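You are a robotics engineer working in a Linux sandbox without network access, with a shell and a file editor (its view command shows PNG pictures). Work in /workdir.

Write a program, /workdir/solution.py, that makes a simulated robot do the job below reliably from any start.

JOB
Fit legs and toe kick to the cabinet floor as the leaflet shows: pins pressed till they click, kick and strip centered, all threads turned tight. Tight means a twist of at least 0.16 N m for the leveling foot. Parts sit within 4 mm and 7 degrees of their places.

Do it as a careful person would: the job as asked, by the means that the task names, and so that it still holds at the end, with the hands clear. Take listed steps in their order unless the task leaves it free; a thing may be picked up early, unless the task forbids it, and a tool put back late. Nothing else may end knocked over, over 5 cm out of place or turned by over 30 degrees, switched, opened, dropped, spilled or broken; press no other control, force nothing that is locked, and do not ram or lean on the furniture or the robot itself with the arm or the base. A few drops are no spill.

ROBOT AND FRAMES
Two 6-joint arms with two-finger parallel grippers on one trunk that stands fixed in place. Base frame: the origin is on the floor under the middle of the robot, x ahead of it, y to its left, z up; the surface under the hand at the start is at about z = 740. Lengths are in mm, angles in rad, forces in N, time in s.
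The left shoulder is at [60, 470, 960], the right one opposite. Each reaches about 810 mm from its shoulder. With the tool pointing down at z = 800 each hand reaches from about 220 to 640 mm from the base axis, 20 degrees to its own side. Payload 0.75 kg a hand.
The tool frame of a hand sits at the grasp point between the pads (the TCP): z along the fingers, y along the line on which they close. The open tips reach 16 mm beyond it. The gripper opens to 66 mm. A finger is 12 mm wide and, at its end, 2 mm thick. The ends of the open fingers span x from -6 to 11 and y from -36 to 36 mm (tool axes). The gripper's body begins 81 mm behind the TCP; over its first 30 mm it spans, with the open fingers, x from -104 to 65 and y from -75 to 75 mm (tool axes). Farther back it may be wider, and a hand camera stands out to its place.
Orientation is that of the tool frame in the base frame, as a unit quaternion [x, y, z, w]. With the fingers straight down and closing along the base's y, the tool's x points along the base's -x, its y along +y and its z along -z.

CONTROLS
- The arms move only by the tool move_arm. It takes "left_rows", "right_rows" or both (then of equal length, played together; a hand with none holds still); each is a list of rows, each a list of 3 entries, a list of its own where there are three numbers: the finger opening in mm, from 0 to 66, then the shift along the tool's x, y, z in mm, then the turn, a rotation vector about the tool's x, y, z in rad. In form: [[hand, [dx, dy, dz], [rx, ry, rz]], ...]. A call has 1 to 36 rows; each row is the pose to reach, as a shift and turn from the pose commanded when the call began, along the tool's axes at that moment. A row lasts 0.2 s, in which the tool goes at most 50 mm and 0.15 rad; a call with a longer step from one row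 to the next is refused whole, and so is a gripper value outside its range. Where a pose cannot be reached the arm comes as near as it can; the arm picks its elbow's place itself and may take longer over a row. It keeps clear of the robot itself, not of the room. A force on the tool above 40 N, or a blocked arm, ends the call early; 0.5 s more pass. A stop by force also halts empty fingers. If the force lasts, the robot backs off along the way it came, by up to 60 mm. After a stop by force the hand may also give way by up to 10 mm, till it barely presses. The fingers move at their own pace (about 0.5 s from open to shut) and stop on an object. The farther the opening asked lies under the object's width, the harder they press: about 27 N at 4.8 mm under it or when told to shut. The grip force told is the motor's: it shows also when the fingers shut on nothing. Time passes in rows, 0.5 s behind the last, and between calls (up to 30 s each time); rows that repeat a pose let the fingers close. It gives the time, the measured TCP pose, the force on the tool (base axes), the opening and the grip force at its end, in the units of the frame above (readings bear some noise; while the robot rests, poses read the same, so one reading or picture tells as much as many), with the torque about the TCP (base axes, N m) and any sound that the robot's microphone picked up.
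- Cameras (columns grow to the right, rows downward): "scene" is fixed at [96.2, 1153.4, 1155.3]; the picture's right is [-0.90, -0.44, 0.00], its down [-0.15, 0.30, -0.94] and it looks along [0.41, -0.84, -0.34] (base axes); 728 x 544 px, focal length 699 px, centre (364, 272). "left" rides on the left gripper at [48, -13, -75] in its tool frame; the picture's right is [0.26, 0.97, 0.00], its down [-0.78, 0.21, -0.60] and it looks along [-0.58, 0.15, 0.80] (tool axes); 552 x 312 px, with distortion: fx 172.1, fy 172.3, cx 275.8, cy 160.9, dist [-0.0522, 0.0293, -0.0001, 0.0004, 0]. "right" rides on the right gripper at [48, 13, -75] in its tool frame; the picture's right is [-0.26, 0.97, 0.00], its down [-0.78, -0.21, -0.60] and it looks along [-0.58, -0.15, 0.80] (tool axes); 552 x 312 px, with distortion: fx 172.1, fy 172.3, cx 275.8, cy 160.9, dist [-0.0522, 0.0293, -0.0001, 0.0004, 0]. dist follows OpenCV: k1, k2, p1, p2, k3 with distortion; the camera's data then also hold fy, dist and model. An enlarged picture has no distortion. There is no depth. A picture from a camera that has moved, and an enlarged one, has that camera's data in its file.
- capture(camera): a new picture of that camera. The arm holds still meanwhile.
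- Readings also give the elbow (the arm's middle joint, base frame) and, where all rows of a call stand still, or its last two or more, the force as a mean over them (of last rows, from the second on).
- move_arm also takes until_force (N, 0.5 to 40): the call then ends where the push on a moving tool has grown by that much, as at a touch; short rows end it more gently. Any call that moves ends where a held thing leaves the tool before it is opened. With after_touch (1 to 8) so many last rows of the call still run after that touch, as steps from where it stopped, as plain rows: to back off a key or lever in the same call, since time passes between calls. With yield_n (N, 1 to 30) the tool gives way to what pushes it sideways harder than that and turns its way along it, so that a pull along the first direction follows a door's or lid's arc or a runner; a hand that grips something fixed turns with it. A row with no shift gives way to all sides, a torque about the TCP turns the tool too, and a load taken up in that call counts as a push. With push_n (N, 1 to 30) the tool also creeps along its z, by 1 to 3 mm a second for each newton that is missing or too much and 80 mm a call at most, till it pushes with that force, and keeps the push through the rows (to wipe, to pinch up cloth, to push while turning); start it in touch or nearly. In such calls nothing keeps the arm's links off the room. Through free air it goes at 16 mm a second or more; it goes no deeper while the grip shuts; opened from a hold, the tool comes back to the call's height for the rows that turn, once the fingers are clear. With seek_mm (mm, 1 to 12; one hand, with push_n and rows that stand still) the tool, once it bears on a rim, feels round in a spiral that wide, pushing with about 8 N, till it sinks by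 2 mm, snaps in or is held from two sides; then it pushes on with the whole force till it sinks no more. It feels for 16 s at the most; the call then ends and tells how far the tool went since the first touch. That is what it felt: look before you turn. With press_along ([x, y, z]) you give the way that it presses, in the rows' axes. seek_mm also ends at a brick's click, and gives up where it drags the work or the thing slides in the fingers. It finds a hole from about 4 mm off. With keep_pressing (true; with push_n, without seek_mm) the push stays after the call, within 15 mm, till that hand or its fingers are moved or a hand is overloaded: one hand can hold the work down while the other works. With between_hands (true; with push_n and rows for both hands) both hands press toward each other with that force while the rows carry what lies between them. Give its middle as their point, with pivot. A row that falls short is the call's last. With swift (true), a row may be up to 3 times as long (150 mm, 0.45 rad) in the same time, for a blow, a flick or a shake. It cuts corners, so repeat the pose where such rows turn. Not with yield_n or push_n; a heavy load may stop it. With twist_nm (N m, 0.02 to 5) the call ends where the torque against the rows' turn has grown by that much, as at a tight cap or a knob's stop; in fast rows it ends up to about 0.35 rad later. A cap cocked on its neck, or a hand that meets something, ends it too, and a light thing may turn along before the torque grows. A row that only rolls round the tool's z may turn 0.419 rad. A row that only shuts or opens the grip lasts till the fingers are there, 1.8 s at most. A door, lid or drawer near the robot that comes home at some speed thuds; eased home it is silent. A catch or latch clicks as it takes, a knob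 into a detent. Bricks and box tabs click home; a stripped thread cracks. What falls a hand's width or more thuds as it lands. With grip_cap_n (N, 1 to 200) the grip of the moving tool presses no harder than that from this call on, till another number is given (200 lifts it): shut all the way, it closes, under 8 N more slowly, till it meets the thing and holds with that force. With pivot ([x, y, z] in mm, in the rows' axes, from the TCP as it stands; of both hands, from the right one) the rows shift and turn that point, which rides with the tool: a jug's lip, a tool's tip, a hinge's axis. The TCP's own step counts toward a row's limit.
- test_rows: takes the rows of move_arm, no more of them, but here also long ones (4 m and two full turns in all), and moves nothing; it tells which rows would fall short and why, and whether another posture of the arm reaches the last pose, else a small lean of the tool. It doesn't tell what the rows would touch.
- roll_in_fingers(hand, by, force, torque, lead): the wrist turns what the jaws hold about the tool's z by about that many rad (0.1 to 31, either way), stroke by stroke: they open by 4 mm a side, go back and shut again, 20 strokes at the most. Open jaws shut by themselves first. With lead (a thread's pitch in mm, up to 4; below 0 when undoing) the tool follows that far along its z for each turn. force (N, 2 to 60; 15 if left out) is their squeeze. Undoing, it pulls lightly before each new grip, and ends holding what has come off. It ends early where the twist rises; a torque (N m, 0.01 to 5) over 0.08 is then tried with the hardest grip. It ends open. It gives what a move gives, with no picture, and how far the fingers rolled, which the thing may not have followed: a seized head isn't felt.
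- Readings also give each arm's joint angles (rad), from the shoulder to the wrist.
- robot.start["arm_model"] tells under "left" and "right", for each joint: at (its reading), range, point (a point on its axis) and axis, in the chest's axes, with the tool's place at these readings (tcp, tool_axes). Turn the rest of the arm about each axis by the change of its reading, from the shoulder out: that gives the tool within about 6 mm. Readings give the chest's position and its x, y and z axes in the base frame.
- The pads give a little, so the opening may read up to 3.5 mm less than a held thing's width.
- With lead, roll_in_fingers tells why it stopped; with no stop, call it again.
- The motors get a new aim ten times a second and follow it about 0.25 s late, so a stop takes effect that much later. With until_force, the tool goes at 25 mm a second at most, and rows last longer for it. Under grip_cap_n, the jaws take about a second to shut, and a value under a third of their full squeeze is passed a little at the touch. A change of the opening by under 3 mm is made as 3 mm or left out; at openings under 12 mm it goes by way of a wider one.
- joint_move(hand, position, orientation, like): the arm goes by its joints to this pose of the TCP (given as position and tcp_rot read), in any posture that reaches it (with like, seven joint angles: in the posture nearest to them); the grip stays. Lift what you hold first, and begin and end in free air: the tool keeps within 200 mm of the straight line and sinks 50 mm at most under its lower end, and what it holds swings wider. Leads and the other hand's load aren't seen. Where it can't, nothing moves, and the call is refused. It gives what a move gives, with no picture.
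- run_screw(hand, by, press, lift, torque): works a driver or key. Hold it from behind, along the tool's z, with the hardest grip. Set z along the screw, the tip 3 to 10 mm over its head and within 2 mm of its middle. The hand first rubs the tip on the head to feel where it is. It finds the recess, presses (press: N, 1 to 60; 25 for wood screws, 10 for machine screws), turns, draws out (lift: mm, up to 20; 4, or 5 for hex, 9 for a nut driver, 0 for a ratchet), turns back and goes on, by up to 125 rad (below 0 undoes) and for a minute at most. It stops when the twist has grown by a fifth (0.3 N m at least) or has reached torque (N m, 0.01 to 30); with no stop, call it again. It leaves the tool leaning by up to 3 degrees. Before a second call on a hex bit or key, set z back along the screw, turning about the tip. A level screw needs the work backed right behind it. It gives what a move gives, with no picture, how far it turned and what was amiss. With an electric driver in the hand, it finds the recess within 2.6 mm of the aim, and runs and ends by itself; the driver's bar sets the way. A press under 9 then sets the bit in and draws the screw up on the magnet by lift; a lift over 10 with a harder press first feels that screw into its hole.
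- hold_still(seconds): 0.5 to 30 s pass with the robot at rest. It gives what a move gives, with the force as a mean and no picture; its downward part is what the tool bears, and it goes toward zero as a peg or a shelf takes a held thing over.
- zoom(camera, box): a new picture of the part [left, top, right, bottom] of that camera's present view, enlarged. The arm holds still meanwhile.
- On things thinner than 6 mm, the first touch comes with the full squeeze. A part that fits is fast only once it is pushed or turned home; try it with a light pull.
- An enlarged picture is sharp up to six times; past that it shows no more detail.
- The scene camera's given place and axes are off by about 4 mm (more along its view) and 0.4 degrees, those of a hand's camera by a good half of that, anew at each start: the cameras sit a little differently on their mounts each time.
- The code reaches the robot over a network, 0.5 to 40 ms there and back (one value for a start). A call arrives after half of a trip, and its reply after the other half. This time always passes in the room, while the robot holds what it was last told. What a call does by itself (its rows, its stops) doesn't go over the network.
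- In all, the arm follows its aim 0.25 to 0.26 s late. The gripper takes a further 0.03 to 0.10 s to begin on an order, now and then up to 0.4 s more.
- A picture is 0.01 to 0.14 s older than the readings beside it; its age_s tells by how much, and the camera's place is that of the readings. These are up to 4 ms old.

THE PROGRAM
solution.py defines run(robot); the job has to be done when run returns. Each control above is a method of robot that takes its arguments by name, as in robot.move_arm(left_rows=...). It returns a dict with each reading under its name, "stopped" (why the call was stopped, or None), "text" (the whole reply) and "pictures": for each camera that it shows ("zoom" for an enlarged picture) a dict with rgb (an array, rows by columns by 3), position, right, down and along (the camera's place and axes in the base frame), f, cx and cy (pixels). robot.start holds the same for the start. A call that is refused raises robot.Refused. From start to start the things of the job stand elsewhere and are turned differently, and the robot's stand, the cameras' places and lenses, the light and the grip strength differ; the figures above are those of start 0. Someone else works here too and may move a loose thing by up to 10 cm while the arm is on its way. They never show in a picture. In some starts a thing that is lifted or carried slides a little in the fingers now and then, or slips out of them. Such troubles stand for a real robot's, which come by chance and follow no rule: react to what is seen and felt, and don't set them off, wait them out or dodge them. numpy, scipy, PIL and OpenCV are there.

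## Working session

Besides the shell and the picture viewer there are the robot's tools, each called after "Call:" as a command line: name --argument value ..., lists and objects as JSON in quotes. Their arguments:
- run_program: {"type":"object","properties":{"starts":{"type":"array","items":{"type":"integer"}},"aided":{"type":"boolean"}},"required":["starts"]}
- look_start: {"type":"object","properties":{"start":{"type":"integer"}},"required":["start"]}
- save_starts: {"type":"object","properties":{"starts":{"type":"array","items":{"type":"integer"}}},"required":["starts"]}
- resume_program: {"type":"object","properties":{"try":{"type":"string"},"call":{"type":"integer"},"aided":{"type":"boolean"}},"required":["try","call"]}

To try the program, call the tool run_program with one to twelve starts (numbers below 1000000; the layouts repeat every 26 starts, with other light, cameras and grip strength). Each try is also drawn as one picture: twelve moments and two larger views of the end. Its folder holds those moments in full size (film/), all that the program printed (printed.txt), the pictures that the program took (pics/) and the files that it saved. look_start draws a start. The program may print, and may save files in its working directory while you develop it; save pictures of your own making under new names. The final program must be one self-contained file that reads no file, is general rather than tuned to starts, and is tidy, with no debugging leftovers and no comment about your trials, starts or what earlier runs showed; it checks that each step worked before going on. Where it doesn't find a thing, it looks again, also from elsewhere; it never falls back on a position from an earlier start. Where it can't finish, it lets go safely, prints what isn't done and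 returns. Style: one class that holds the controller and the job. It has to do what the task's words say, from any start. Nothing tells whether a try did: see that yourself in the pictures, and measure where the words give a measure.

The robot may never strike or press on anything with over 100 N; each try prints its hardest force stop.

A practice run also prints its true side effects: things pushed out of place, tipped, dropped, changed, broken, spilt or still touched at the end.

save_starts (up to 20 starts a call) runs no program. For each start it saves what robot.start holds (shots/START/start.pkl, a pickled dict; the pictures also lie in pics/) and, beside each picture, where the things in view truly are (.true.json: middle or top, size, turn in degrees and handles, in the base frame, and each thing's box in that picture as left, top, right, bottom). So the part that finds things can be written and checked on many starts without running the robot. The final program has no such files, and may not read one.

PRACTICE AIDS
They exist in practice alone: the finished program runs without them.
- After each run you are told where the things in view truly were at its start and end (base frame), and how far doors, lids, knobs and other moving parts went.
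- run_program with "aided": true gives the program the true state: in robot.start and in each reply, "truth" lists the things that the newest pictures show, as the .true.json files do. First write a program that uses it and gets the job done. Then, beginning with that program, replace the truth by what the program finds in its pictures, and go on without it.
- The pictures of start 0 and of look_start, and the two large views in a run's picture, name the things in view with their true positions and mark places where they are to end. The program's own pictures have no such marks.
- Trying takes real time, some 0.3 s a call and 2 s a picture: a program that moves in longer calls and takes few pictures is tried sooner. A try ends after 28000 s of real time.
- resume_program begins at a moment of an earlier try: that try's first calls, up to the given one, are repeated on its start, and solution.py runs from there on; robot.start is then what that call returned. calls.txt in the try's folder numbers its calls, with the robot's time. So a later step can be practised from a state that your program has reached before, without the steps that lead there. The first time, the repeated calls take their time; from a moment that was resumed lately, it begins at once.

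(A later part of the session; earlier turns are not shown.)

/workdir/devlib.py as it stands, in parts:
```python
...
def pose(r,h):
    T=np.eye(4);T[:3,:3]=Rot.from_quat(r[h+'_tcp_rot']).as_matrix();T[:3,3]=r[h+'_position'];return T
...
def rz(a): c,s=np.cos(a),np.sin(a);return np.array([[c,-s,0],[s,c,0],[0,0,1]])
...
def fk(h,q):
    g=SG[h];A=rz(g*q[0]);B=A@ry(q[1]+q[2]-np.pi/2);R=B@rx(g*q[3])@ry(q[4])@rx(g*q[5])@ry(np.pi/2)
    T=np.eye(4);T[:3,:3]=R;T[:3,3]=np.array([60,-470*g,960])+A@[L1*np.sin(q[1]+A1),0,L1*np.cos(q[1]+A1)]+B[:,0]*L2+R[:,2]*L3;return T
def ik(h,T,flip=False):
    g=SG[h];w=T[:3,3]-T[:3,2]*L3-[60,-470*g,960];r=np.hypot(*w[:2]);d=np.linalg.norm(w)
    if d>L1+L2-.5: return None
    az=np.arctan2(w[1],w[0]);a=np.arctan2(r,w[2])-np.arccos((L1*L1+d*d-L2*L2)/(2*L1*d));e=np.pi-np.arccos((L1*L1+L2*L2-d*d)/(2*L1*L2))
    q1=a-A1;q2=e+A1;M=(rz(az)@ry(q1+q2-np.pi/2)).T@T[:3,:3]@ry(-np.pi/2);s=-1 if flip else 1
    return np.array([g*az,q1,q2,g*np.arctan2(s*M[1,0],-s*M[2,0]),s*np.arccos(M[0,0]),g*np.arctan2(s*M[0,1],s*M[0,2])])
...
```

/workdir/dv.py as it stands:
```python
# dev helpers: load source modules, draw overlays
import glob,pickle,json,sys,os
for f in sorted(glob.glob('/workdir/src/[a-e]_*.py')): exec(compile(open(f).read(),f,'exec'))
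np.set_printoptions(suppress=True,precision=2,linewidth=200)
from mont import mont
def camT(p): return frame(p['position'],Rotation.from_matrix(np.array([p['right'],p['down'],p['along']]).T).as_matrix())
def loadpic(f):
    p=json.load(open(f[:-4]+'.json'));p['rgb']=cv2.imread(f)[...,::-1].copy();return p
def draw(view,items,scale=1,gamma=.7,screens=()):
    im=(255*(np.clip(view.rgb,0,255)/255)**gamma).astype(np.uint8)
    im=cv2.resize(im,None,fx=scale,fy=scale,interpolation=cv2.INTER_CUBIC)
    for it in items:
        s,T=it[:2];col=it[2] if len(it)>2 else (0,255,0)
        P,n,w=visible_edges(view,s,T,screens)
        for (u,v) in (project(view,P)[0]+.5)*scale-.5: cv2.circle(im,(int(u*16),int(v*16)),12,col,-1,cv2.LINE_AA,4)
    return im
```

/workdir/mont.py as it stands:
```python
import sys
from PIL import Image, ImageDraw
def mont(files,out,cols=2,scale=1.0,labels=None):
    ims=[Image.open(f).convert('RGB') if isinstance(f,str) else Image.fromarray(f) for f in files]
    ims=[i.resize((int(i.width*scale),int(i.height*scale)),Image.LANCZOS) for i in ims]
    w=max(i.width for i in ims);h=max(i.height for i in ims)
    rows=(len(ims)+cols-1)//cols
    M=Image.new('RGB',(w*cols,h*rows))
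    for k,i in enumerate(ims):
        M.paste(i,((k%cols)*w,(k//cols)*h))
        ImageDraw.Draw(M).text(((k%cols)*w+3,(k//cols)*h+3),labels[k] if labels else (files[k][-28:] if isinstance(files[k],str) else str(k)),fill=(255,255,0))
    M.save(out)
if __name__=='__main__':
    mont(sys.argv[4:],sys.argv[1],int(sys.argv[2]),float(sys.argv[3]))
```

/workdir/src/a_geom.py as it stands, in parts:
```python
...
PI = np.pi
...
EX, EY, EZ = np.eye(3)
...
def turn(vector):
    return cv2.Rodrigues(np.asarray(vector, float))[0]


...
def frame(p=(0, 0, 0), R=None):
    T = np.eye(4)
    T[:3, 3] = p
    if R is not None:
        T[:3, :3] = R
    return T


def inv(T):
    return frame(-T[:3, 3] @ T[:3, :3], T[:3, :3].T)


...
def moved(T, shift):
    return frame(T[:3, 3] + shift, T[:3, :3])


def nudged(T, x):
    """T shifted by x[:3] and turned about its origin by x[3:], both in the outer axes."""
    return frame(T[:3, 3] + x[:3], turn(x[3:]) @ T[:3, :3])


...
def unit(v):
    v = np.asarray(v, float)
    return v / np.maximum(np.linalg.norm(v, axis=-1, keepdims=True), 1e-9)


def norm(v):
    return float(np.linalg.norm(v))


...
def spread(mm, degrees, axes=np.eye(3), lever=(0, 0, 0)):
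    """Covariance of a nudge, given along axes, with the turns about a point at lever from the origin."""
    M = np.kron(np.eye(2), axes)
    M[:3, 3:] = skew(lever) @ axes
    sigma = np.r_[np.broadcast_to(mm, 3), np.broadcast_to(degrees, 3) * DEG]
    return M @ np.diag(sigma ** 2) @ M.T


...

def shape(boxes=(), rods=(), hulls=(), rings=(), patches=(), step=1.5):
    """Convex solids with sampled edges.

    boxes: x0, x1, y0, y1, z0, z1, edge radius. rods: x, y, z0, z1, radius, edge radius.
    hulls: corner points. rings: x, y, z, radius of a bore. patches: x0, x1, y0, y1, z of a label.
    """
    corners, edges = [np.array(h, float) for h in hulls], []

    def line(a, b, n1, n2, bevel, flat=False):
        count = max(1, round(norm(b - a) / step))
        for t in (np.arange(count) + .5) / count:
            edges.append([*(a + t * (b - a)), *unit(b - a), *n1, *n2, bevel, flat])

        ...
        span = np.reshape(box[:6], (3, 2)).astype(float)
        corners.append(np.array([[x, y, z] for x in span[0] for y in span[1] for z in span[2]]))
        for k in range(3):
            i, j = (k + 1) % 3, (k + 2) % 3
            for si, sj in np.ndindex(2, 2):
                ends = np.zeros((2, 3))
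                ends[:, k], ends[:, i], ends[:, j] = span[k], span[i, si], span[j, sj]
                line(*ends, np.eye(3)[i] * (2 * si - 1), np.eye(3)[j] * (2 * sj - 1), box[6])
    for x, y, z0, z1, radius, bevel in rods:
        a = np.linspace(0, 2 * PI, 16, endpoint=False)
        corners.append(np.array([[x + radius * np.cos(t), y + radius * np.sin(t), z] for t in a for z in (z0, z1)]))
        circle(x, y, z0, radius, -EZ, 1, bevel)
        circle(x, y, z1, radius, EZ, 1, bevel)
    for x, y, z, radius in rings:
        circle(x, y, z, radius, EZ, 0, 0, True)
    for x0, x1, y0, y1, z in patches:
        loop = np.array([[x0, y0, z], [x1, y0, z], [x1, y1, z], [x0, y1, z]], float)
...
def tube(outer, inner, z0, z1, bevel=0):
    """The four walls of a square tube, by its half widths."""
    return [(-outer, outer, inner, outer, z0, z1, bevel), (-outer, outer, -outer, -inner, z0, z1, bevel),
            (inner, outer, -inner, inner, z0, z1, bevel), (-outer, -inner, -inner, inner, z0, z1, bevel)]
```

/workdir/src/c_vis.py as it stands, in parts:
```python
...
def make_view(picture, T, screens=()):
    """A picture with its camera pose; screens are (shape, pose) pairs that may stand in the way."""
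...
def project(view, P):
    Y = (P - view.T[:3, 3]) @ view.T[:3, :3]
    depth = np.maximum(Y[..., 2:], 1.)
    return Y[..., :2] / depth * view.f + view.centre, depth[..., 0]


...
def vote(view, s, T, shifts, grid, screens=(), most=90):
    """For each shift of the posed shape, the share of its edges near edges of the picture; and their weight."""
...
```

View /workdir/tmp/a.png

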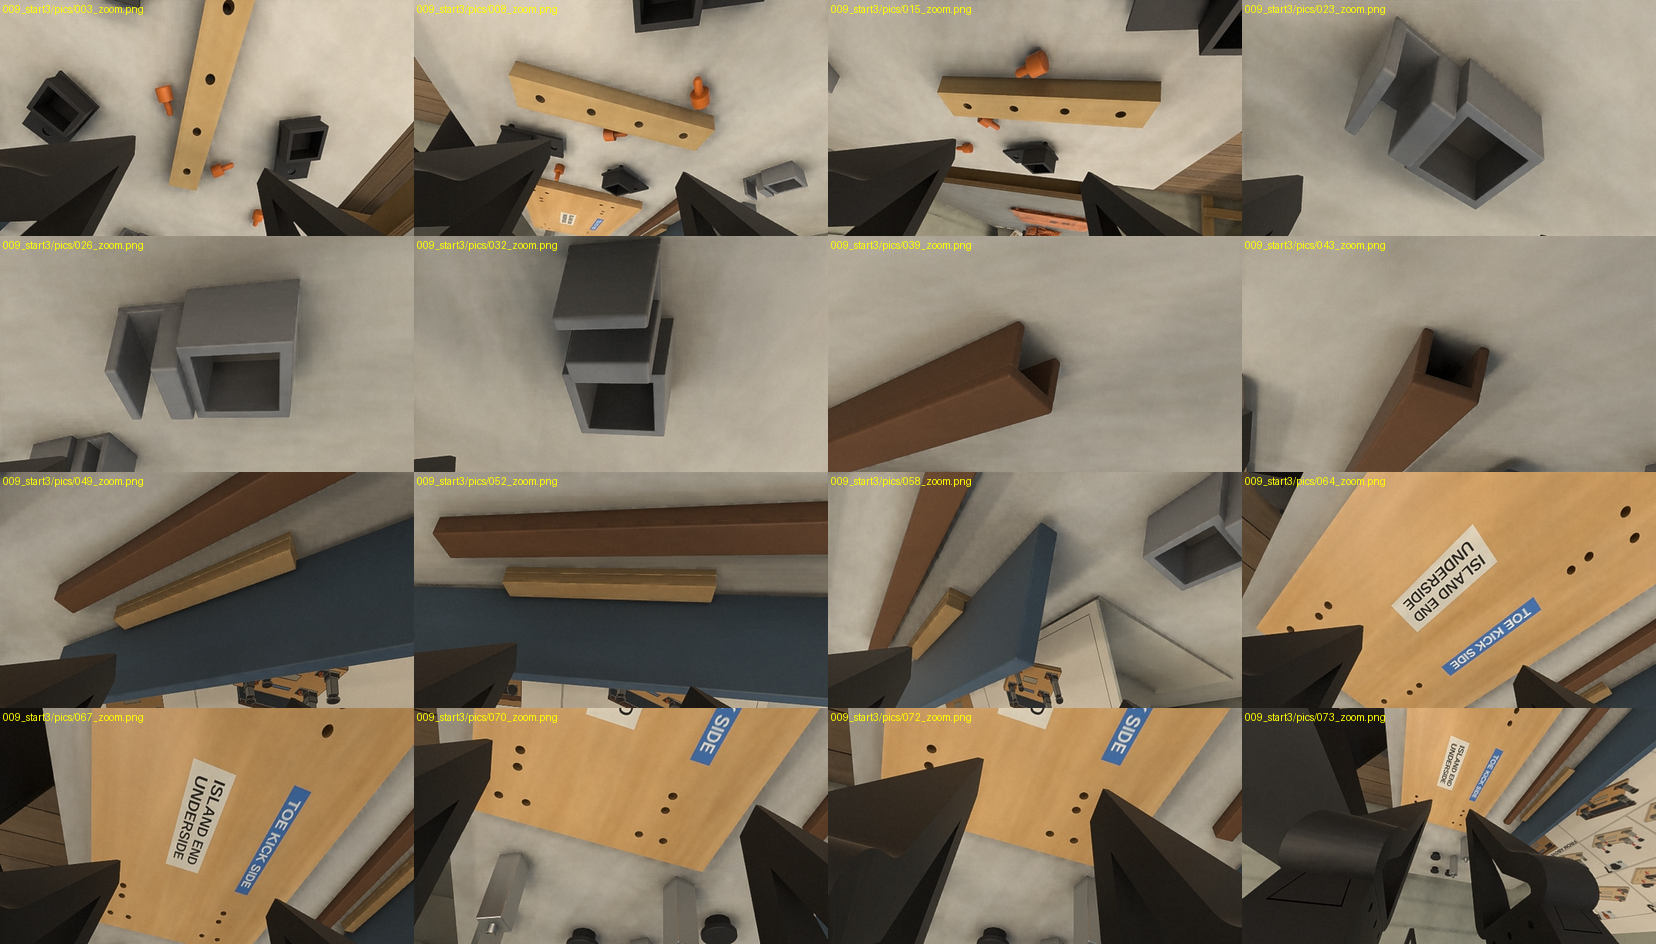

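```bash
cd /workdir; cat > dims.py <<'E'
from dv import *
cv2.setNumThreads(1)
def V(run,n): p=loadpic(glob.glob(f'runs/{run}_*/pics/{n:03d}_zoom.png')[0]);return make_view(p,camT(p))
def socket(p): return shape(boxes=[(p['x0'],p['x0']+77,-21,21,0,p['t'],p['b'])]+tube(p['o'],p['i'],p['t'],p['H'],p['b']),rods=[(p['px'],s*12.85,p['H']-35,0,p['pr'],.9) for s in(-1,1)]+[(p['px']+55.3,0,p['H']-35,0,p['pr'],.9)],rings=[(p['hx'],0,p['t'],p['hr'])])
def clip(p): return shape(boxes=tube(p['o'],p['i'],0,p['h'],p['b'])+[(-p['w'],p['w'],p['o'],p['y1'],0,28,p['b2']),(-p['w'],p['w'],p['y1'],p['y2'],0,p['fl'],.2),(-p['w'],p['w'],p['y2'],64-p['o']+p['e'],0,28,p['b2'])])
def pin(p): return shape(rods=[(0,0,0,p['h'],8,p['b']),(0,0,p['h']-p['L'],0,p['r'],p['b2'])],step=1)
def leg(p): return shape(boxes=[(-14,14,-14,14,0,p['h'],p['b'])],rods=[(0,0,p['h'],p['h']+p['s'],p['r'],.5)])
def foot(p): return shape(rods=[(0,0,0,p['h'],p['r'],0),(0,0,p['h'],p['H'],23,p['b'])])
def strip(p): return shape(boxes=[(-190,190,-p['o'],p['o'],p['h'],16,p['b']),(-190,190,p['i'],p['o'],0,p['h'],p['b']),(-190,190,-p['o'],-p['i'],0,p['h'],p['b'])],step=2)
def block(p): return shape(boxes=[(-p['l'],p['l'],-p['w'],p['w'],0,p['h'],0)],rings=[(k*p['d'],0,p['h'],p['r']) for k in(-1.5,-.5,.5,1.5)],step=2)
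def stand(p): return shape(boxes=[(-p['l'],p['l'],-p['w'],p['w'],0,6,0),(-p['l'],p['l'],-p['w'],-6.5,6,p['h'],0),(-p['l'],p['l'],6.5,p['w'],6,p['h'],0),(-190,190,-6,6,6,86,1)],step=3)
def panel(p): return shape(boxes=[(-190,190,-125,125,-18,0,0)],rings=[(sx*(x+p['dx']),y+r+p['dy'],0,p['r']) for sx in(-1,1) for r in(55,-83.4) for x,y in((160,12.85),(160,-12.85),(122.45,0),(104.66,0))],patches=[(-p['a'],p['a'],p['b0'],p['b1'],0),(-p['c'],p['c'],p['d0'],p['d1'],0)],step=2.5)
def Z(x,y,z,yaw): return frame([x,y,z],turn(EZ*yaw*DEG))
jobs=dict(
 socket=(socket,dict(x0=-21,t=4,o=18.6,i=14.6,H=26,b=.3,px=-12,pr=3.5,hx=36,hr=4),[('008',n) for n in(3,7,11,14,18)],Z(463,632,749,22)@frame([-17.5,0,0])),
 clip=(clip,dict(o=18.6,i=14.6,h=22,b=.3,w=15,y1=28,y2=41,fl=3,b2=1,e=0),[('009',n) for n in(23,26,32)]+[('006',33),('006',40)],Z(679,465,740,158)@frame([0,-13.5,0])),
 pin=(pin,dict(h=14,L=28,r=3.4,b=1,b2=1.5),[('006',25),('006',28)],frame([447,478,748],turn(EZ*-154*DEG)@turn(EY*PI/2))),
 leg=(leg,dict(h=90,s=12,r=4,b=1),[('006',n) for n in(61,65,69)],Z(315,-163,740,-155)),
 foot=(foot,dict(h=16,H=24,r=15,b=1),[('006',n) for n in(74,77,80)],Z(439,-429,740,0)),
 strip=(strip,dict(o=9.5,i=6.5,h=13,b=.8),[('009',n) for n in(39,43,52)],Z(607,170,740,-90)),
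 block=(block,dict(l=105,w=15,h=18,d=52,r=4),[('009',n) for n in(3,8,15)],Z(440,530,740,0)),
 stand=(stand,dict(l=70,w=16,h=18),[('009',n) for n in(49,52,58)],Z(660,89,740,-91)),
 panel=(panel,dict(dx=0,dy=0,r=4,a=65,b0=44,b1=62,c=55,d0=-38,d1=2),[('009',n) for n in(64,67,70)]+[('005',n) for n in(8,96,125,153)],Z(408,102,758,-94)))
for name in sys.argv[1:]:
    fn,p,vs,T0=jobs[name];vs=[V(*v) for v in vs];s=fn(p)
    g=np.arange(-15,15.1,1.5) if name not in('block','leg','foot') else np.arange(-30,30.1,1.5);sh=np.array([[a,b,0] for a in g for b in g]);Ts=[]
    for v in vs:
        best=max(((sc.max(),moved(T,sh[sc.argmax()])) for a in (np.arange(-4,5,2) if name!='pin' else np.arange(0,360,5)) for T in[nudged(T0,np.r_[0,0,0,0,0,a*DEG])] for sc in[vote(v,s,T,sh,3)[0]]),key=lambda x:x[0])
        Ts.append(best[1])
    pr=spread([5,5,2 if name not in('leg','foot') else 5],[1,1,4] if name not in('leg','foot') else 4)
    R=[fit(s,T,pr,[v],blur=6) for T,v in zip(Ts,vs)]
    def sc(p,R):
        s=fn(p);Q=[fit(s,T,pr,[v],blur=1,start=r.T) for T,v,r in zip(Ts,vs,R)];return np.mean([q.score for q in Q]),Q
    best,R=sc(p,R)
    for steps in([-6,-4,-3,-2,-1,1,2,3,4,6],[-2,-1,-.5,.5,1,2],[-.6,-.3,.3,.6],[-.15,.15]):
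        for k in p:
            if steps[0]<-1 and k in('b','b2','pr'): continue
            p0=p[k]
            for d in steps:
                q=dict(p);q[k]=p0+d
                if k in('b','b2','r','pr','hr','fl','t') and q[k]<.01: continue
                try: c,Q=sc(q,R)
                except Exception: continue
                if c>best: best,R,p=c,Q,q
    print(name,round(best,3),{k:round(v,2) for k,v in p.items()},[round(r.score,2) for r in R],np.mean([r.T[:3,3] for r in R],0))
    s=fn(p);pickle.dump([draw(v,[(s,r.T)]) for v,r in zip(vs,R)],open(f'tmp/dim_{name}.pkl','wb'))
E
(OMP_NUM_THREADS=1 python3 dims.py socket pin leg foot stand &  OMP_NUM_THREADS=1 python3 dims.py clip strip block panel; wait) 2>&1 | sed 's/np.float64//g'
python3 - <<'E'
import pickle
from mont import mont
ims=[]
for n,ks in dict(socket=[0,2],clip=[0,1],pin=[0],leg=[0],foot=[1],strip=[1],block=[1],stand=[0],panel=[0,1]).items(): ims+=[pickle.load(open(f'tmp/dim_{n}.pkl','rb'))[k] for k in ks]
mont(ims,'tmp/a.png',3)
E
```

```text
socket 0.823 {'x0': -21, 't': 4, 'o': 18.45, 'i': 14.45, 'H': 26, 'b': 0.6, 'px': -12.2, 'pr': 3.35, 'hx': 42.35, 'hr': 3.15} [(0.81), (0.86), (0.83), (0.81), (0.8)] [447.86 625.81 749.57]
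pin 0.848 {'h': 13.85, 'L': 28.65, 'r': 3.55, 'b': 1.6, 'b2': 1.95} [(0.87), (0.82)] [447.91 480.   747.69]
leg 0.756 {'h': 89, 's': 12, 'r': 4.5, 'b': 1} [(0.79), (0.74), (0.73)] [ 319.85 -166.09  738.96]
foot 0.61 {'h': 17.9, 'H': 25, 'r': 6.25, 'b': 1} [(0.39), (0.64), (0.8)] [ 450.67 -413.62  741.55]
stand 0.567 {'l': 69, 'w': 14, 'h': 18} [(0.66), (0.44), (0.6)] [661.07  92.27 741.99]
clip 0.834 {'o': 18.6, 'i': 14.45, 'h': 24, 'b': 0.3, 'w': 14, 'y1': 28.5, 'y2': 41.15, 'fl': 3.25, 'b2': 0.7, 'e': 0.5} [(0.79), (0.87), (0.84), (0.76), (0.9)] [685.53 478.58 740.77]
strip 0.939 {'o': 9.7, 'i': -0.15, 'h': 11, 'b': 0.65} [(0.92), (0.91), (0.98)] [611.29 166.42 739.68]
block 0.958 {'l': 101.55, 'w': 18.2, 'h': 20.5, 'd': 50.55, 'r': 4.35} [(0.97), (0.94), (0.97)] [442.58 515.3  738.06]
panel 0.676 {'dx': 1.65, 'dy': -0.8, 'r': 3.85, 'a': 56.7, 'b0': 46.75, 'b1': 57, 'c': 55.2, 'd0': -39.8, 'd1': 0.35} [(0.73), (0.73), (0.8), (0.45), (0.63), (0.68), (0.7)] [409.67 100.76 757.24]
```

View /workdir/tmp/a.png

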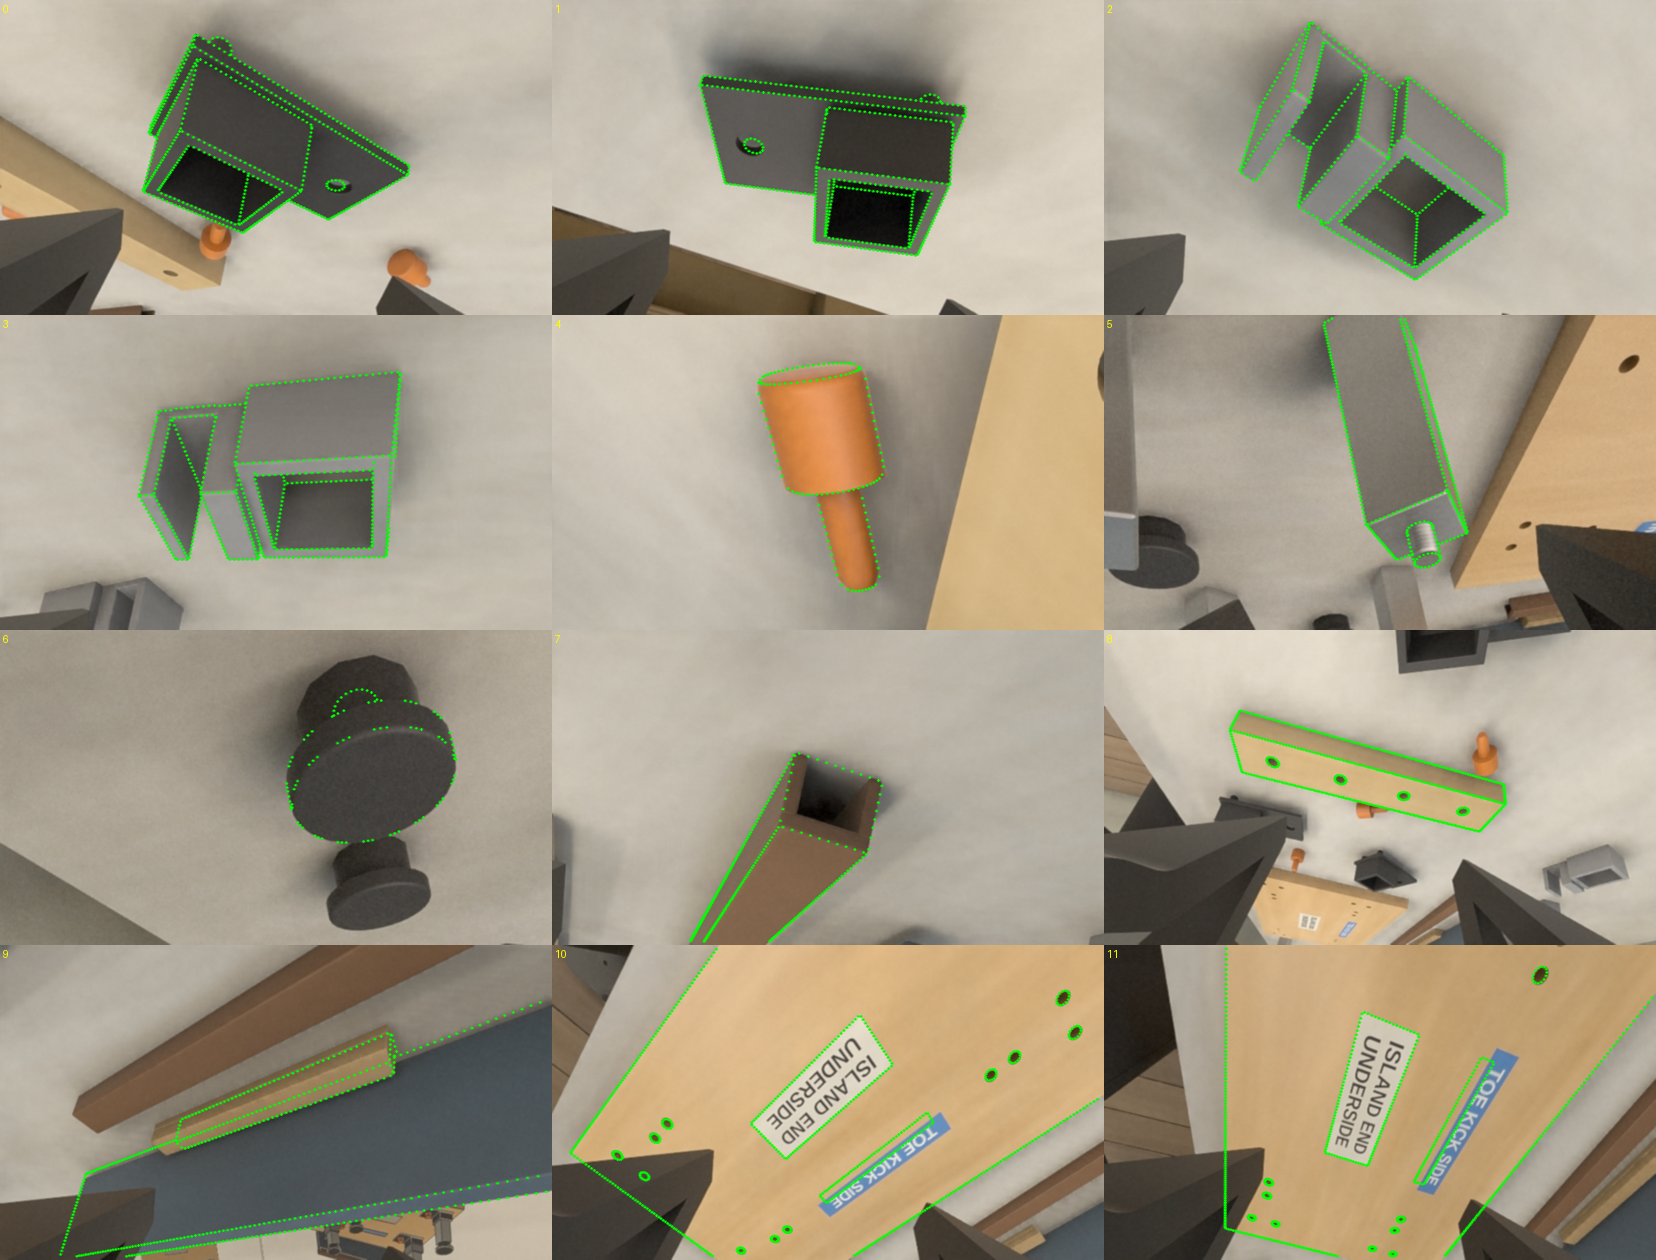

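```bash
cd /workdir; python3 - <<'E'
s=open('dims.py').read()
s=s.replace("for r in(55,-83.4) for x,y in((160,12.85),(160,-12.85),(122.45,0),(104.66,0))","for r in(55,-85) for x,y in((162,13),(162,-13),(124,0),(106,0))")
s=s.replace("a=65,b0=44,b1=62,c=55,d0=-38,d1=2","a=65,b0=54,b1=71,c=55,d0=-40,d1=0")
s=s.replace("dict(x0=-21,t=4,o=18.6,i=14.6,H=26,b=.3,px=-12,pr=3.5,hx=36,hr=4)","dict(x0=-21,t=4,o=18.5,i=14.5,H=26,b=.5,px=-12,pr=3.5,hx=44,hr=4.2)").replace("p['px']+55.3","26").replace("s*12.85","s*13")
s=s.replace("dict(h=16,H=24,r=15,b=1)","dict(h=16,H=24,r=16,b=1)").replace("Z(439,-429,740,0)","Z(450,-414,741,0)")
s=s.replace("dict(l=70,w=16,h=18)","dict(l=76,w=16,h=18)").replace("dict(l=105,w=15,h=18,d=52,r=4)","dict(l=100,w=18,h=20,d=50,r=4.2)")
s=s.replace("for steps in([-6,-4,-3,-2,-1,1,2,3,4,6],[-2,-1,-.5,.5,1,2],","for steps in([-1,-.5,.5,1],")
s=s.replace("print(name,round","print(name,[r.T[:3,3] for r in R][:2],round")
open('dims.py','w').write(s)
E
(OMP_NUM_THREADS=1 python3 dims.py socket  foot stand &  OMP_NUM_THREADS=1 python3 dims.py  strip  panel; wait) 2>&1 | sed 's/np.float64//g'
python3 - <<'E'
import pickle
from mont import mont
ims=[]
for n,ks in dict(socket=[2],foot=[1,2],strip=[1],stand=[1],panel=[0]).items(): ims+=[pickle.load(open(f'tmp/dim_{n}.pkl','rb'))[k] for k in ks]
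mont(ims,'tmp/a.png',3)
E
```

```text
socket [array([449.33, 624.19, 749.81]), array([450.05, 626.9 , 748.17])] 0.833 {'x0': -21, 't': 4, 'o': 18.35, 'i': 14.5, 'H': 26, 'b': 0.2, 'px': -12.15, 'pr': 3.15, 'hx': 44, 'hr': 4.7} [(0.79), (0.9), (0.84), (0.83), (0.8)] [447.83 625.75 749.33]
foot [array([ 448.16, -408.2 ,  745.35]), array([ 446.67, -407.76,  744.56])] 0.787 {'h': 16.55, 'H': 23.75, 'r': 16.65, 'b': 1} [(0.78), (0.76), (0.82)] [ 448.09 -413.56  743.89]
stand [array([660.08,  93.54, 743.93]), array([660.64,  92.8 , 742.22])] 0.636 {'l': 75.15, 'w': 15, 'h': 16.4} [(0.64), (0.62), (0.64)] [661.35  91.09 742.5 ]
strip [array([611.21, 168.94, 741.36]), array([610.22, 166.77, 740.75])] 0.936 {'o': 9.65, 'i': 6.5, 'h': 12.15, 'b': 0.95} [(0.94), (0.88), (0.98)] [610.4  168.   740.83]
panel [array([410.39, 100.51, 757.16]), array([409.72, 100.16, 758.15])] 0.76 {'dx': -0.15, 'dy': -0.15, 'r': 3.85, 'a': 64.7, 'b0': 53, 'b1': 71, 'c': 55, 'd0': -40, 'd1': 0.15} [(0.87), (0.87), (0.89), (0.51), (0.73), (0.73), (0.71)] [409.9  100.73 757.17]
```

View /workdir/tmp/a.png

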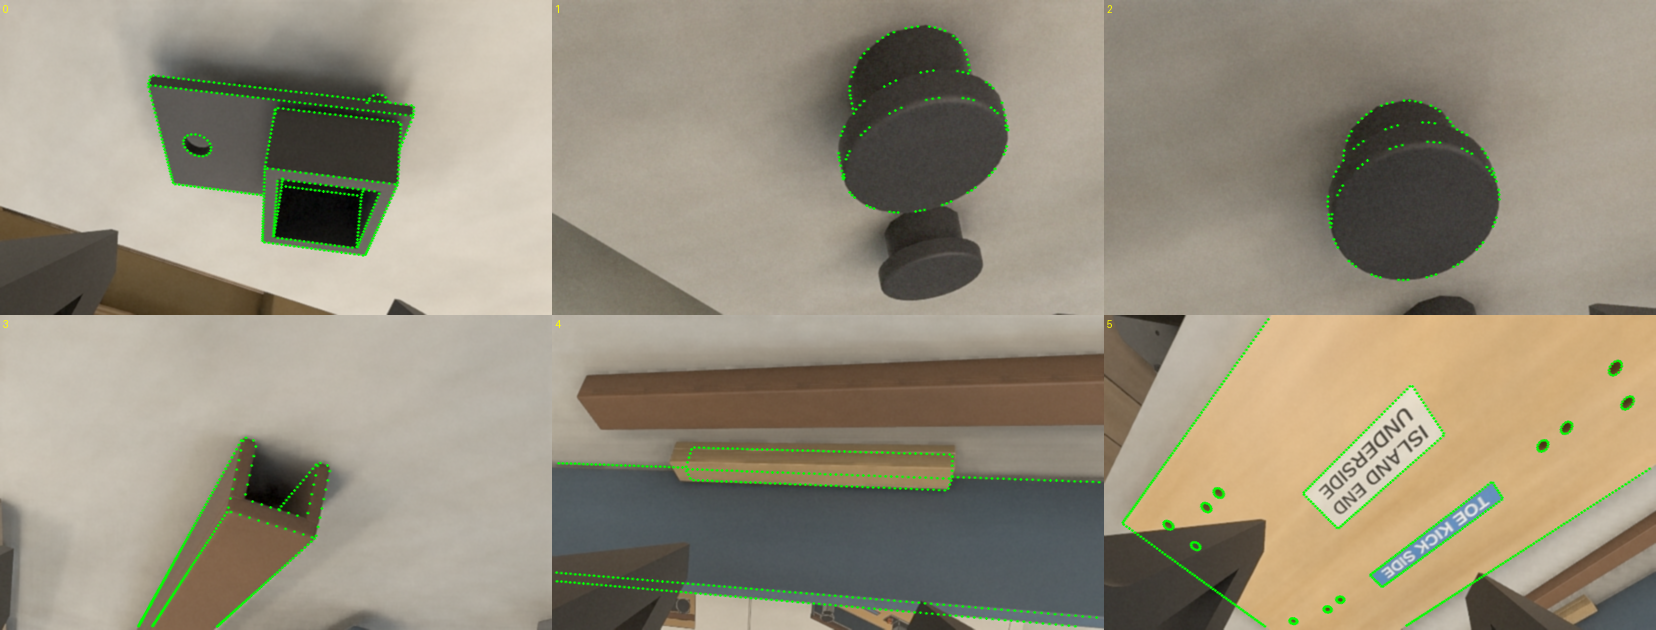

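```bash
cd /workdir
cat > fing.py <<'E'
from dv import *
st=pickle.load(open('shots/3/start.pkl','rb'))
def rp(r,h): return frame(r[h+'_position'],Rotation.from_quat(r[h+'_tcp_rot']).as_matrix())
M=inv(rp(st,'left'))@camT(st['pictures']['left']);print(M)
def wedge(p,w):
    out=[]
    for s in(-1,1):
        out.append([[x,s*(w/2+y),z] for z,xs,ys in((16,(p['xa'],p['xb']),(0,p['t'])),(-50,(p['xc'],p['xd']),(0,p['u']))) for x in xs for y in ys])
    return np.array(out)
p=dict(xa=-6,xb=6,t=2,xc=-28,xd=28,u=30)
ims=[]
for f,w in(('runs/009_start3/pics/070_zoom.png',66),('runs/009_start3/pics/072_zoom.png',30),('runs/004_start3/pics/005_zoom.png',66),('runs/009_start3/pics/073_zoom.png',30)):
    v=make_view(loadpic(f),M@frame([.35,-2.2,.9]));im=draw(v,[],1.5,.5)
    for c in wedge(p,w):
        uv=(project(v,c)[0]+.5)*1.5
        for i,j in((0,1),(1,3),(3,2),(2,0),(0,4),(1,5),(2,6),(3,7),(4,5),(5,7),(7,6),(6,4)): cv2.line(im,tuple(uv[i].astype(int)),tuple(uv[j].astype(int)),(0,255,0),1)
    ims.append(im)
mont(ims,'tmp/a.png',2)
E
python3 fing.py
```

```text
[[  0.25  -0.78  -0.58  47.62]
 [  0.97   0.2    0.15 -12.18]
 [  0.    -0.6    0.8  -75.61]
 [  0.     0.     0.     1.  ]]
```

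View /workdir/tmp/a.png

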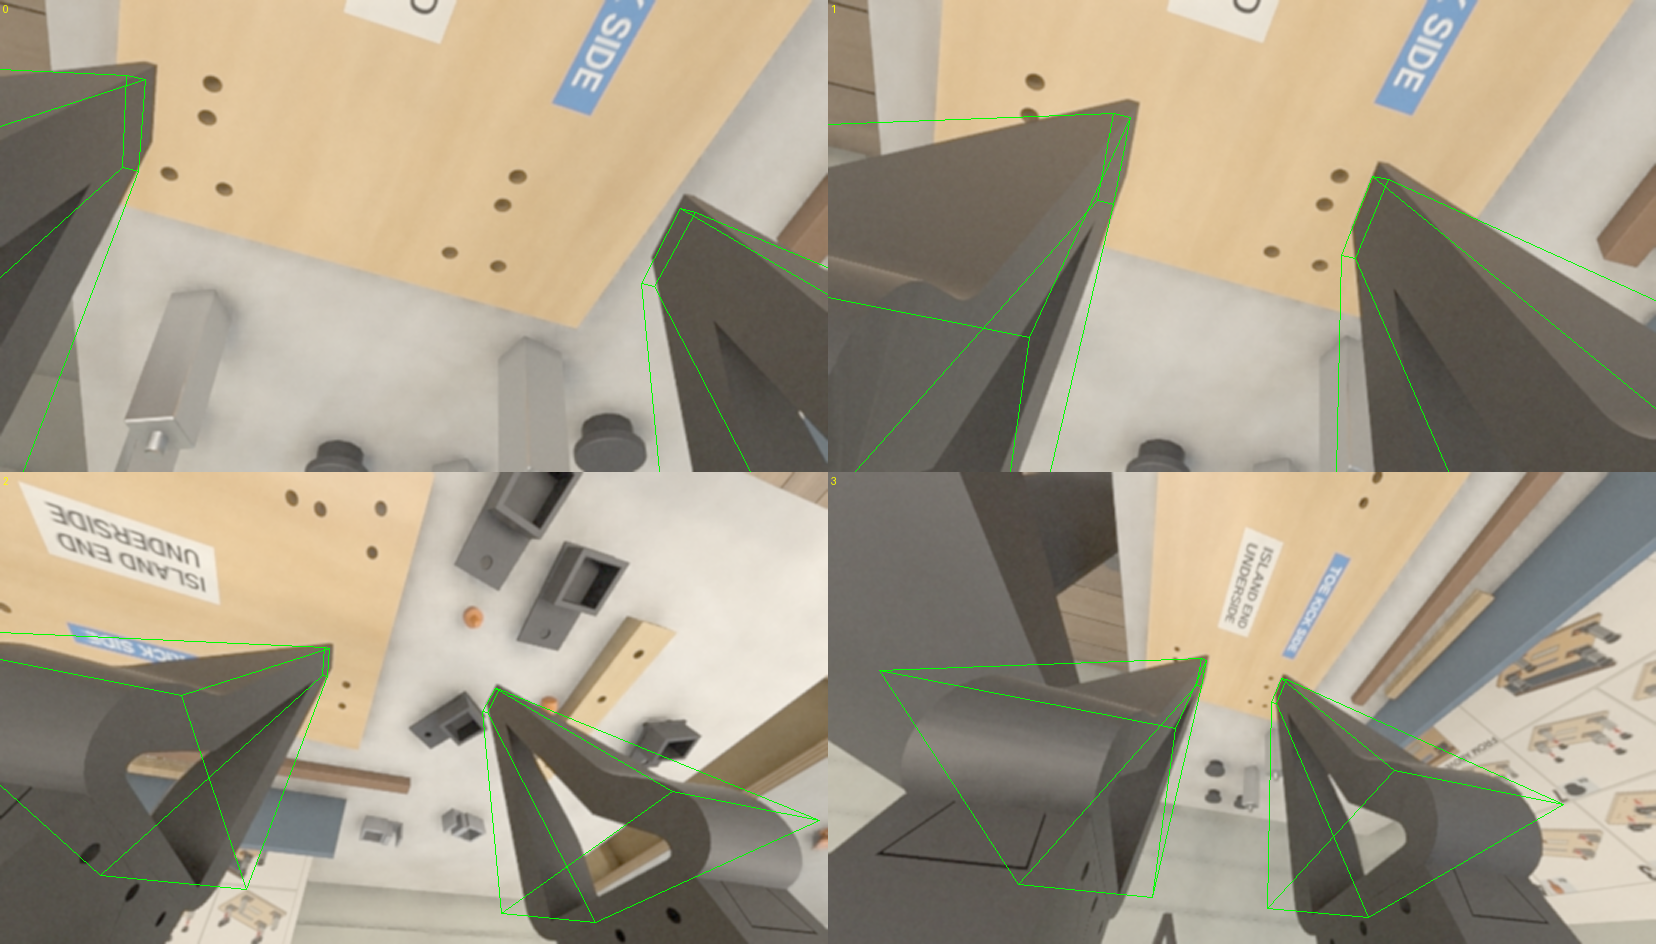

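```bash
cd /workdir; python3 - <<'E'
s=open('src/a_geom.py').read()
a=s.index("def shape(");b=s.index("    for x, y, z0, z1, radius, bevel in rods:")
s=s[:a]+'''def shape(boxes=(), rods=(), wedges=(), rings=(), patches=(), step=1.5):
    """Convex solids with sampled edges.

    boxes: x0, x1, y0, y1, z0, z1, edge radius. rods: x, y, z0, z1, radius, edge radius.
    wedges: two level rectangles x0, x1, y0, y1, z. rings: x, y, z, radius of a bore.
    patches: x0, x1, y0, y1, z of a label.
    """
    corners, edges = [], []

    def line(a, b, n1, n2, bevel, flat=False):
        count = max(1, round(norm(b - a) / step))
        for t in (np.arange(count) + .5) / count:
            edges.append([*(a + t * (b - a)), *unit(b - a), *n1, *n2, bevel, flat])

    def circle(x, y, z, radius, n1, side, bevel, flat=False):
        for a in np.linspace(0, 2 * PI, max(14, round(2 * PI * radius / step)), endpoint=False):
            out = np.array([np.cos(a), np.sin(a), 0])
            edges.append([*([x, y, z] + radius * out), *np.cross(EZ, out), *n1, *(side * out), bevel, flat])

    def face_normal(grid, axis, side):
        face = grid.take(side, axis)
        normal = unit(np.cross(face[1, 1] - face[0, 0], face[1, 0] - face[0, 1]))
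        return normal * np.sign(normal @ (face.mean((0, 1)) - grid.mean((0, 1, 2))))

    for low, high, bevel in [((*b[:4], b[4]), (*b[:4], b[5]), b[6]) for b in boxes] + [(*w, 0) for w in wedges]:
        grid = np.array([[[[r[i], r[2 + j], r[4]] for r in (low, high)] for j in (0, 1)] for i in (0, 1)], float)
        corners.append(grid.reshape(8, 3))
        for i, j in ((0, 1), (0, 2), (1, 2)):
            for si, sj in np.ndindex(2, 2):
                line(*grid.take(sj, j).take(si, i), face_normal(grid, i, si), face_normal(grid, j, sj), bevel)
'''+s[b:]
open('src/a_geom.py','w').write(s)
E
cat > fing.py <<'E'
from dv import *
st=pickle.load(open('shots/3/start.pkl','rb'))
def rp(r,h): return frame(r[h+'_position'],Rotation.from_quat(r[h+'_tcp_rot']).as_matrix())
M=inv(rp(st,'left'))@camT(st['pictures']['left'])
def mkf(p,w):
    w=w/2+p['w']
    s=shape(wedges=[((p['xc'],p['xd'],*sorted([s*(w+p['v']),s*(w+p['u'])]),-14),(2.5-p['a'],2.5+p['a'],*sorted([s*w,s*(w+p['t'])]),16)) for s in(-1,1)],step=1)
    s.edges=s.edges[s.edges[:,2]>-13.9];return s
p=dict(a=5.5,t=2,xc=-12,xd=17,u=13,w=0,v=0)
V=[(make_view(loadpic(f),M),w) for f,w in(('runs/009_start3/pics/070_zoom.png',66),('runs/009_start3/pics/072_zoom.png',30),('runs/004_start3/pics/003_zoom.png',66),('runs/006_start3/pics/048_zoom.png',66))]
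pr=spread(3,.05)
def sc(p,bl=2):
    R=[fit(mkf(p,w),frame([0,-1,0]),pr,[v],blur=bl,start=T0) for v,w in V];return np.mean([r.score for r in R])-.02*np.std([r.T[:3,3] for r in R],0).sum(),R
T0=frame([0,-1,0]);best,R=sc(p,8);T0=R[0].T;best,R=sc(p)
for steps in([-3,-2,-1,1,2,3],[-1,-.5,.5,1],[-.6,-.3,.3,.6],[-.15,.15]):
    for k in p:
        p0=p[k]
        for d in steps:
            if k in 'atwv' and abs(d)>1:continue
            q=dict(p);q[k]=p0+d;c,Q=sc(q)
            if c>best: best,R,p=c,Q,q;T0=R[0].T
print(best,p,[r.T[:3,3] for r in R])
mont([draw(v,[(mkf(p,w),r.T)],1.5,.5) for (v,w),r in zip(V,R)][:2],'tmp/a.png',2)
E
python3 fing.py
```

```text
0.7558943818950872 {'a': 5.35, 't': 2.4, 'xc': -9, 'xd': 15, 'u': 12, 'w': 1.8, 'v': 1} [array([-4.6 ,  1.25,  5.35]), array([-6.49,  1.58,  9.48]), array([-4.65,  1.22,  5.31]), array([-4.7 ,  1.22,  5.23])]
```

View /workdir/tmp/a.png

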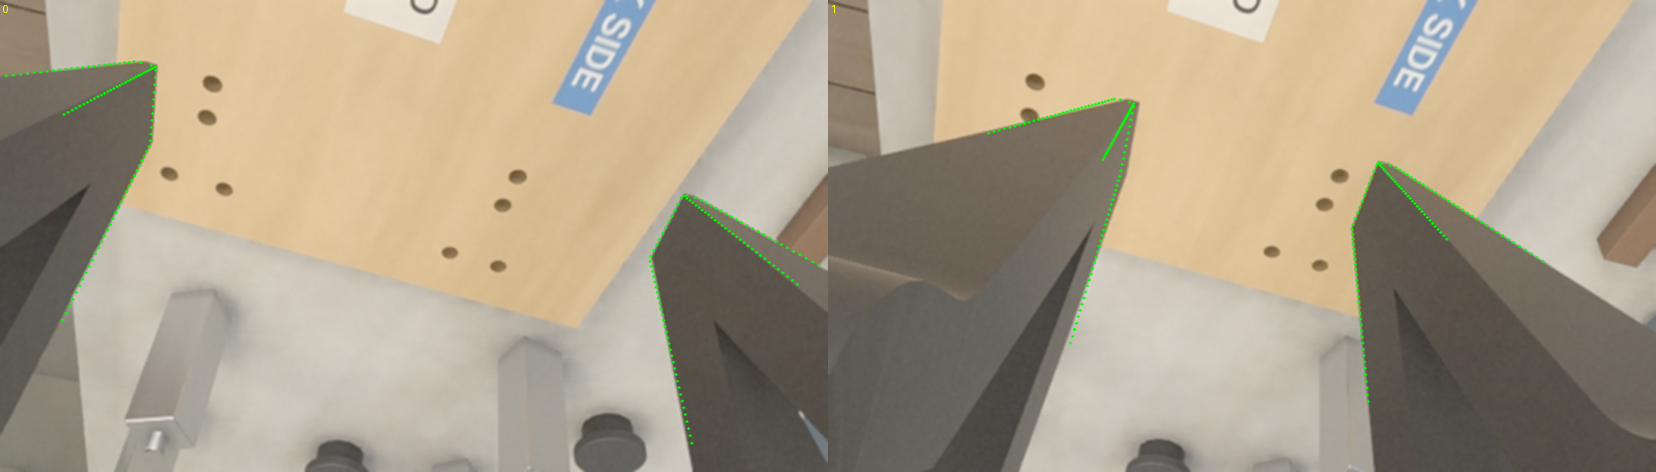

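```bash
cd /workdir; cat > fing2.py <<'E'
exec(open('fing.py').read().split('pr=spread')[0])
log=pickle.load(open('runs/009_start3/log.pkl','rb'));print([e[1]['left_opening'] for e in log if e[0] in('move','grip')][-3:])
v=V[0][0]
for obs in ([(-33,157,66),(33,685,195),(-15,311,102),(15,551,162)],[(-33,152,143),(33,651,258),(-15,299,175),(15,525,227)]):
    f=lambda x:np.concatenate([project(v,np.array([x[0],x[1]+y+np.sign(y)*x[3],x[2]]))[0]-((np.array([u,w])+.5)/1.5-.5) for y,u,w in obs])
    s=least_squares(f,[8,0,16,0]);print(s.x,s.fun)
E
python3 fing2.py
```

```text
[66.1, 66.1, 30.1]
[ 5.62  0.78 16.34  0.1 ] [-0.16 -0.19 -0.13 -0.53  0.02  0.84  0.28 -0.16]
[-4.27  0.83 16.24 -0.06] [ 0.33 -0.38  0.46 -0.72 -0.39  0.6  -0.39  0.49]
```

```bash
cd /workdir; sed -i "s/2.5-p\['a'\],2.5+p\['a'\]/-p['a'],p['a']/; s/p=dict(a=5.5,t=2,xc=-12,xd=17,u=13,w=0,v=0)/p=dict(a=5,t=2,xc=-14,xd=14,u=12,w=0,v=0)/; s/if k in 'atwv' and abs(d)>1:continue/if k=='w' or k in 'atv' and abs(d)>.6:continue/; s/frame(\[0,-1,0\])/frame([.7,.8,.3])/g" fing.py; python3 fing.py
```

```text
0.7933198380778756 {'a': 5, 't': 1.65, 'xc': -10.950000000000001, 'xd': 12, 'u': 11.5, 'w': 0, 'v': 0.8} [array([0.67, 0.55, 0.53]), array([0.89, 0.57, 0.16]), array([0.61, 0.5 , 0.6 ]), array([0.55, 0.5 , 0.54])]
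```

```bash
cd /workdir; cat > fric.py <<'E'
import pickle,numpy as np
from devlib import *
from scipy.optimize import least_squares
np.set_printoptions(suppress=True,precision=2,linewidth=220)
log=pickle.load(open('runs/007_start3/log.pkl','rb'))
h='left'
def jac(q):
    T=fk(h,q);J=[]
    for j in range(6):
        U=fk(h,q+1e-5*np.eye(6)[j]);J.append(np.r_[(U[:3,3]-T[:3,3])/1000,Rot.from_matrix(U[:3,:3]@T[:3,:3].T).as_rotvec()]/1e-5)
    return np.array(J).T
i0=[i for i,e in enumerate(log) if e[0]=='step0'][0]
r=log[i0-1][1];C=pose(r,h);C[:3,:3]=fk(h,np.array(r[h+'_joint angles'])[JI])[:3,:3]
D_=[];TT=[];Q=[];QC=[]
for e in log[i0:]:
    if not e[0].startswith('step'):break
    ax=int(e[0][-1]);k=len(D_)%19;M=np.eye(4);M[ax,3]=1 if k<7 else -1;C=C@M
    r=e[1];P=pose(r,h);P[:3,:3]=fk(h,np.array(r[h+'_joint angles'])[JI])[:3,:3];q=ik(h,P);D_.append(ik(h,C)-q);Q.append(q);QC.append(ik(h,C))
    TT.append(jac(q).T@np.r_[r.get(h+'_mean force',r[h+'_force']),r[h+'_wrist_torque']])
D_=np.array(D_)*1000;TT=np.array(TT);Q=np.array(Q)*1000;QC=np.array(QC)*1000
for j in range(6): print(j,'K',np.polyfit(D_[:,j]/1000,TT[:,j],1),'corr',np.corrcoef(D_[:,j],TT[:,j])[0,1].round(2),'lag range',D_[:,j].min().round(1),D_[:,j].max().round(1),'tau',TT[:,j].min().round(2),TT[:,j].max().round(2))
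for j in (0,1,2,4): print('cmd',(QC[:38,j]-Q[0,j]).round().astype(int));print('q  ',(Q[:38,j]-Q[0,j]).round().astype(int))
st=pickle.load(open('shots/3/start.pkl','rb'));c=st['pictures']['scene'];R=np.array([c['right'],c['down'],c['along']]).T
def pr(X): y=(X-c['position'])@R;return y[...,:2]/y[...,2:]*c['f']+[c['cx'],c['cy']]
def f(x):
    A=rz(x[2]);up=A@[np.sin(x[3]),0,np.cos(x[3])];s=A@[0,1,0];o=np.array([x[0],x[1],742])
    return (pr(np.array([o+s*x[4]+up*x[5],o-s*x[4]+up*x[5],o-s*x[4],o+s*x[4]]))-[[325.5,56.5],[531,62.5],[504,191],[328,184]]).ravel()
s=least_squares(f,[750,100,0,.5,200,330]);print(s.x,s.fun)
for u,v,z in((140,421,833),(700,421,833),(60,394,740),(700,394,740),(133,100,740),(640,100,740)):
    d=R@[(u-c['cx'])/c['f'],(v-c['cy'])/c['f'],1];print(c['position']+d*(z-c['position'][2])/d[2])
E
python3 fric.py
```

```text
0 K [-22.99   0.  ] corr -0.26 lag range -2.6 6.0 tau -0.4 0.36
1 K [-15.67   0.45] corr -0.19 lag range -5.8 20.9 tau -1.08 1.49
2 K [-259.73   -1.05] corr -0.87 lag range -15.9 6.0 tau -2.97 2.66
3 K [-51.49   0.1 ] corr -0.42 lag range -0.0 2.0 tau -0.15 0.2
4 K [93.11  0.06] corr 0.35 lag range -5.6 7.4 tau -1.67 1.33
5 K [-4.87  0.04] corr -0.61 lag range -1.1 10.0 tau -0.04 0.07
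cmd [  1   1   1   2   2   2   2   2   2   2   1   1   1   0   0   0  -1  -1  -1  -4  -6  -9 -11 -14 -17 -19 -17 -14 -11  -9  -6  -4  -1   1   4   7   9  12]
q   [  0   0   0  -1  -1  -1   0   0   0   0   0  -1   0   0   0   0  -1  -1  -1  -2  -5  -9 -11 -13 -15 -17 -17 -17 -14 -13 -11 -10  -5  -4   0   1   5   6]
cmd [ -3  -6  -8 -11 -14 -17 -20 -17 -14 -11  -8  -6  -3   0   3   6   9  12  15  14  14  14  13  13  13  12  13  13  13  14  14  14  15  15  15  16  16  16]
q   [  0  -2  -4 -11 -12 -11 -19 -18 -19 -19 -19 -20 -19 -19 -16 -11  -9  -9  -1  -2  -2  -1  -1  -1  -1  -1  -1  -1  -1   0   0   0   1   1   0  -1   0   0]
cmd [  1   5   9  14  18  22  26  22  18  14   9   5   1  -3  -7 -11 -15 -20 -24 -23 -23 -22 -22 -22 -21 -21 -21 -22 -22 -22 -23 -23 -24 -24 -25 -25 -26 -26]
q   [  0   2   6  14  15  16  23  23  23  23  22  21  15  12   6   2  -2  -4 -13 -13 -13 -15 -14 -14 -15 -16 -16 -16 -17 -16 -17 -17 -18 -19 -18 -17 -18 -19]
cmd [-1 -2 -3 -4 -6 -7 -8 -7 -6 -4 -3 -2 -1  1  2  3  5  6  7  7  7  7  7  7  6  6  6  7  7  7  7  7  7  7  8  8  8  8]
q   [ 0  0 -2 -5 -3 -4 -7 -7 -6 -6 -5 -8 -4 -5 -2 -1  0  0  4  3  3  5  4  4  6  6  6  6  6  6  6  7  7  7  7  5  6  7]
[709.91  40.68  -0.04   0.53 206.52 295.07] [-0.2  -0.41 -0.09  0.4   0.1  -0.28  0.24  0.3 ]
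[166.82 574.65 833.  ]
[ 173.05 -463.    833.  ]
[227.6  783.48 740.  ]
[ 235.48 -529.19  740.  ]
[955.35 744.45 740.  ]
[ 962.99 -528.83  740.  ]
```

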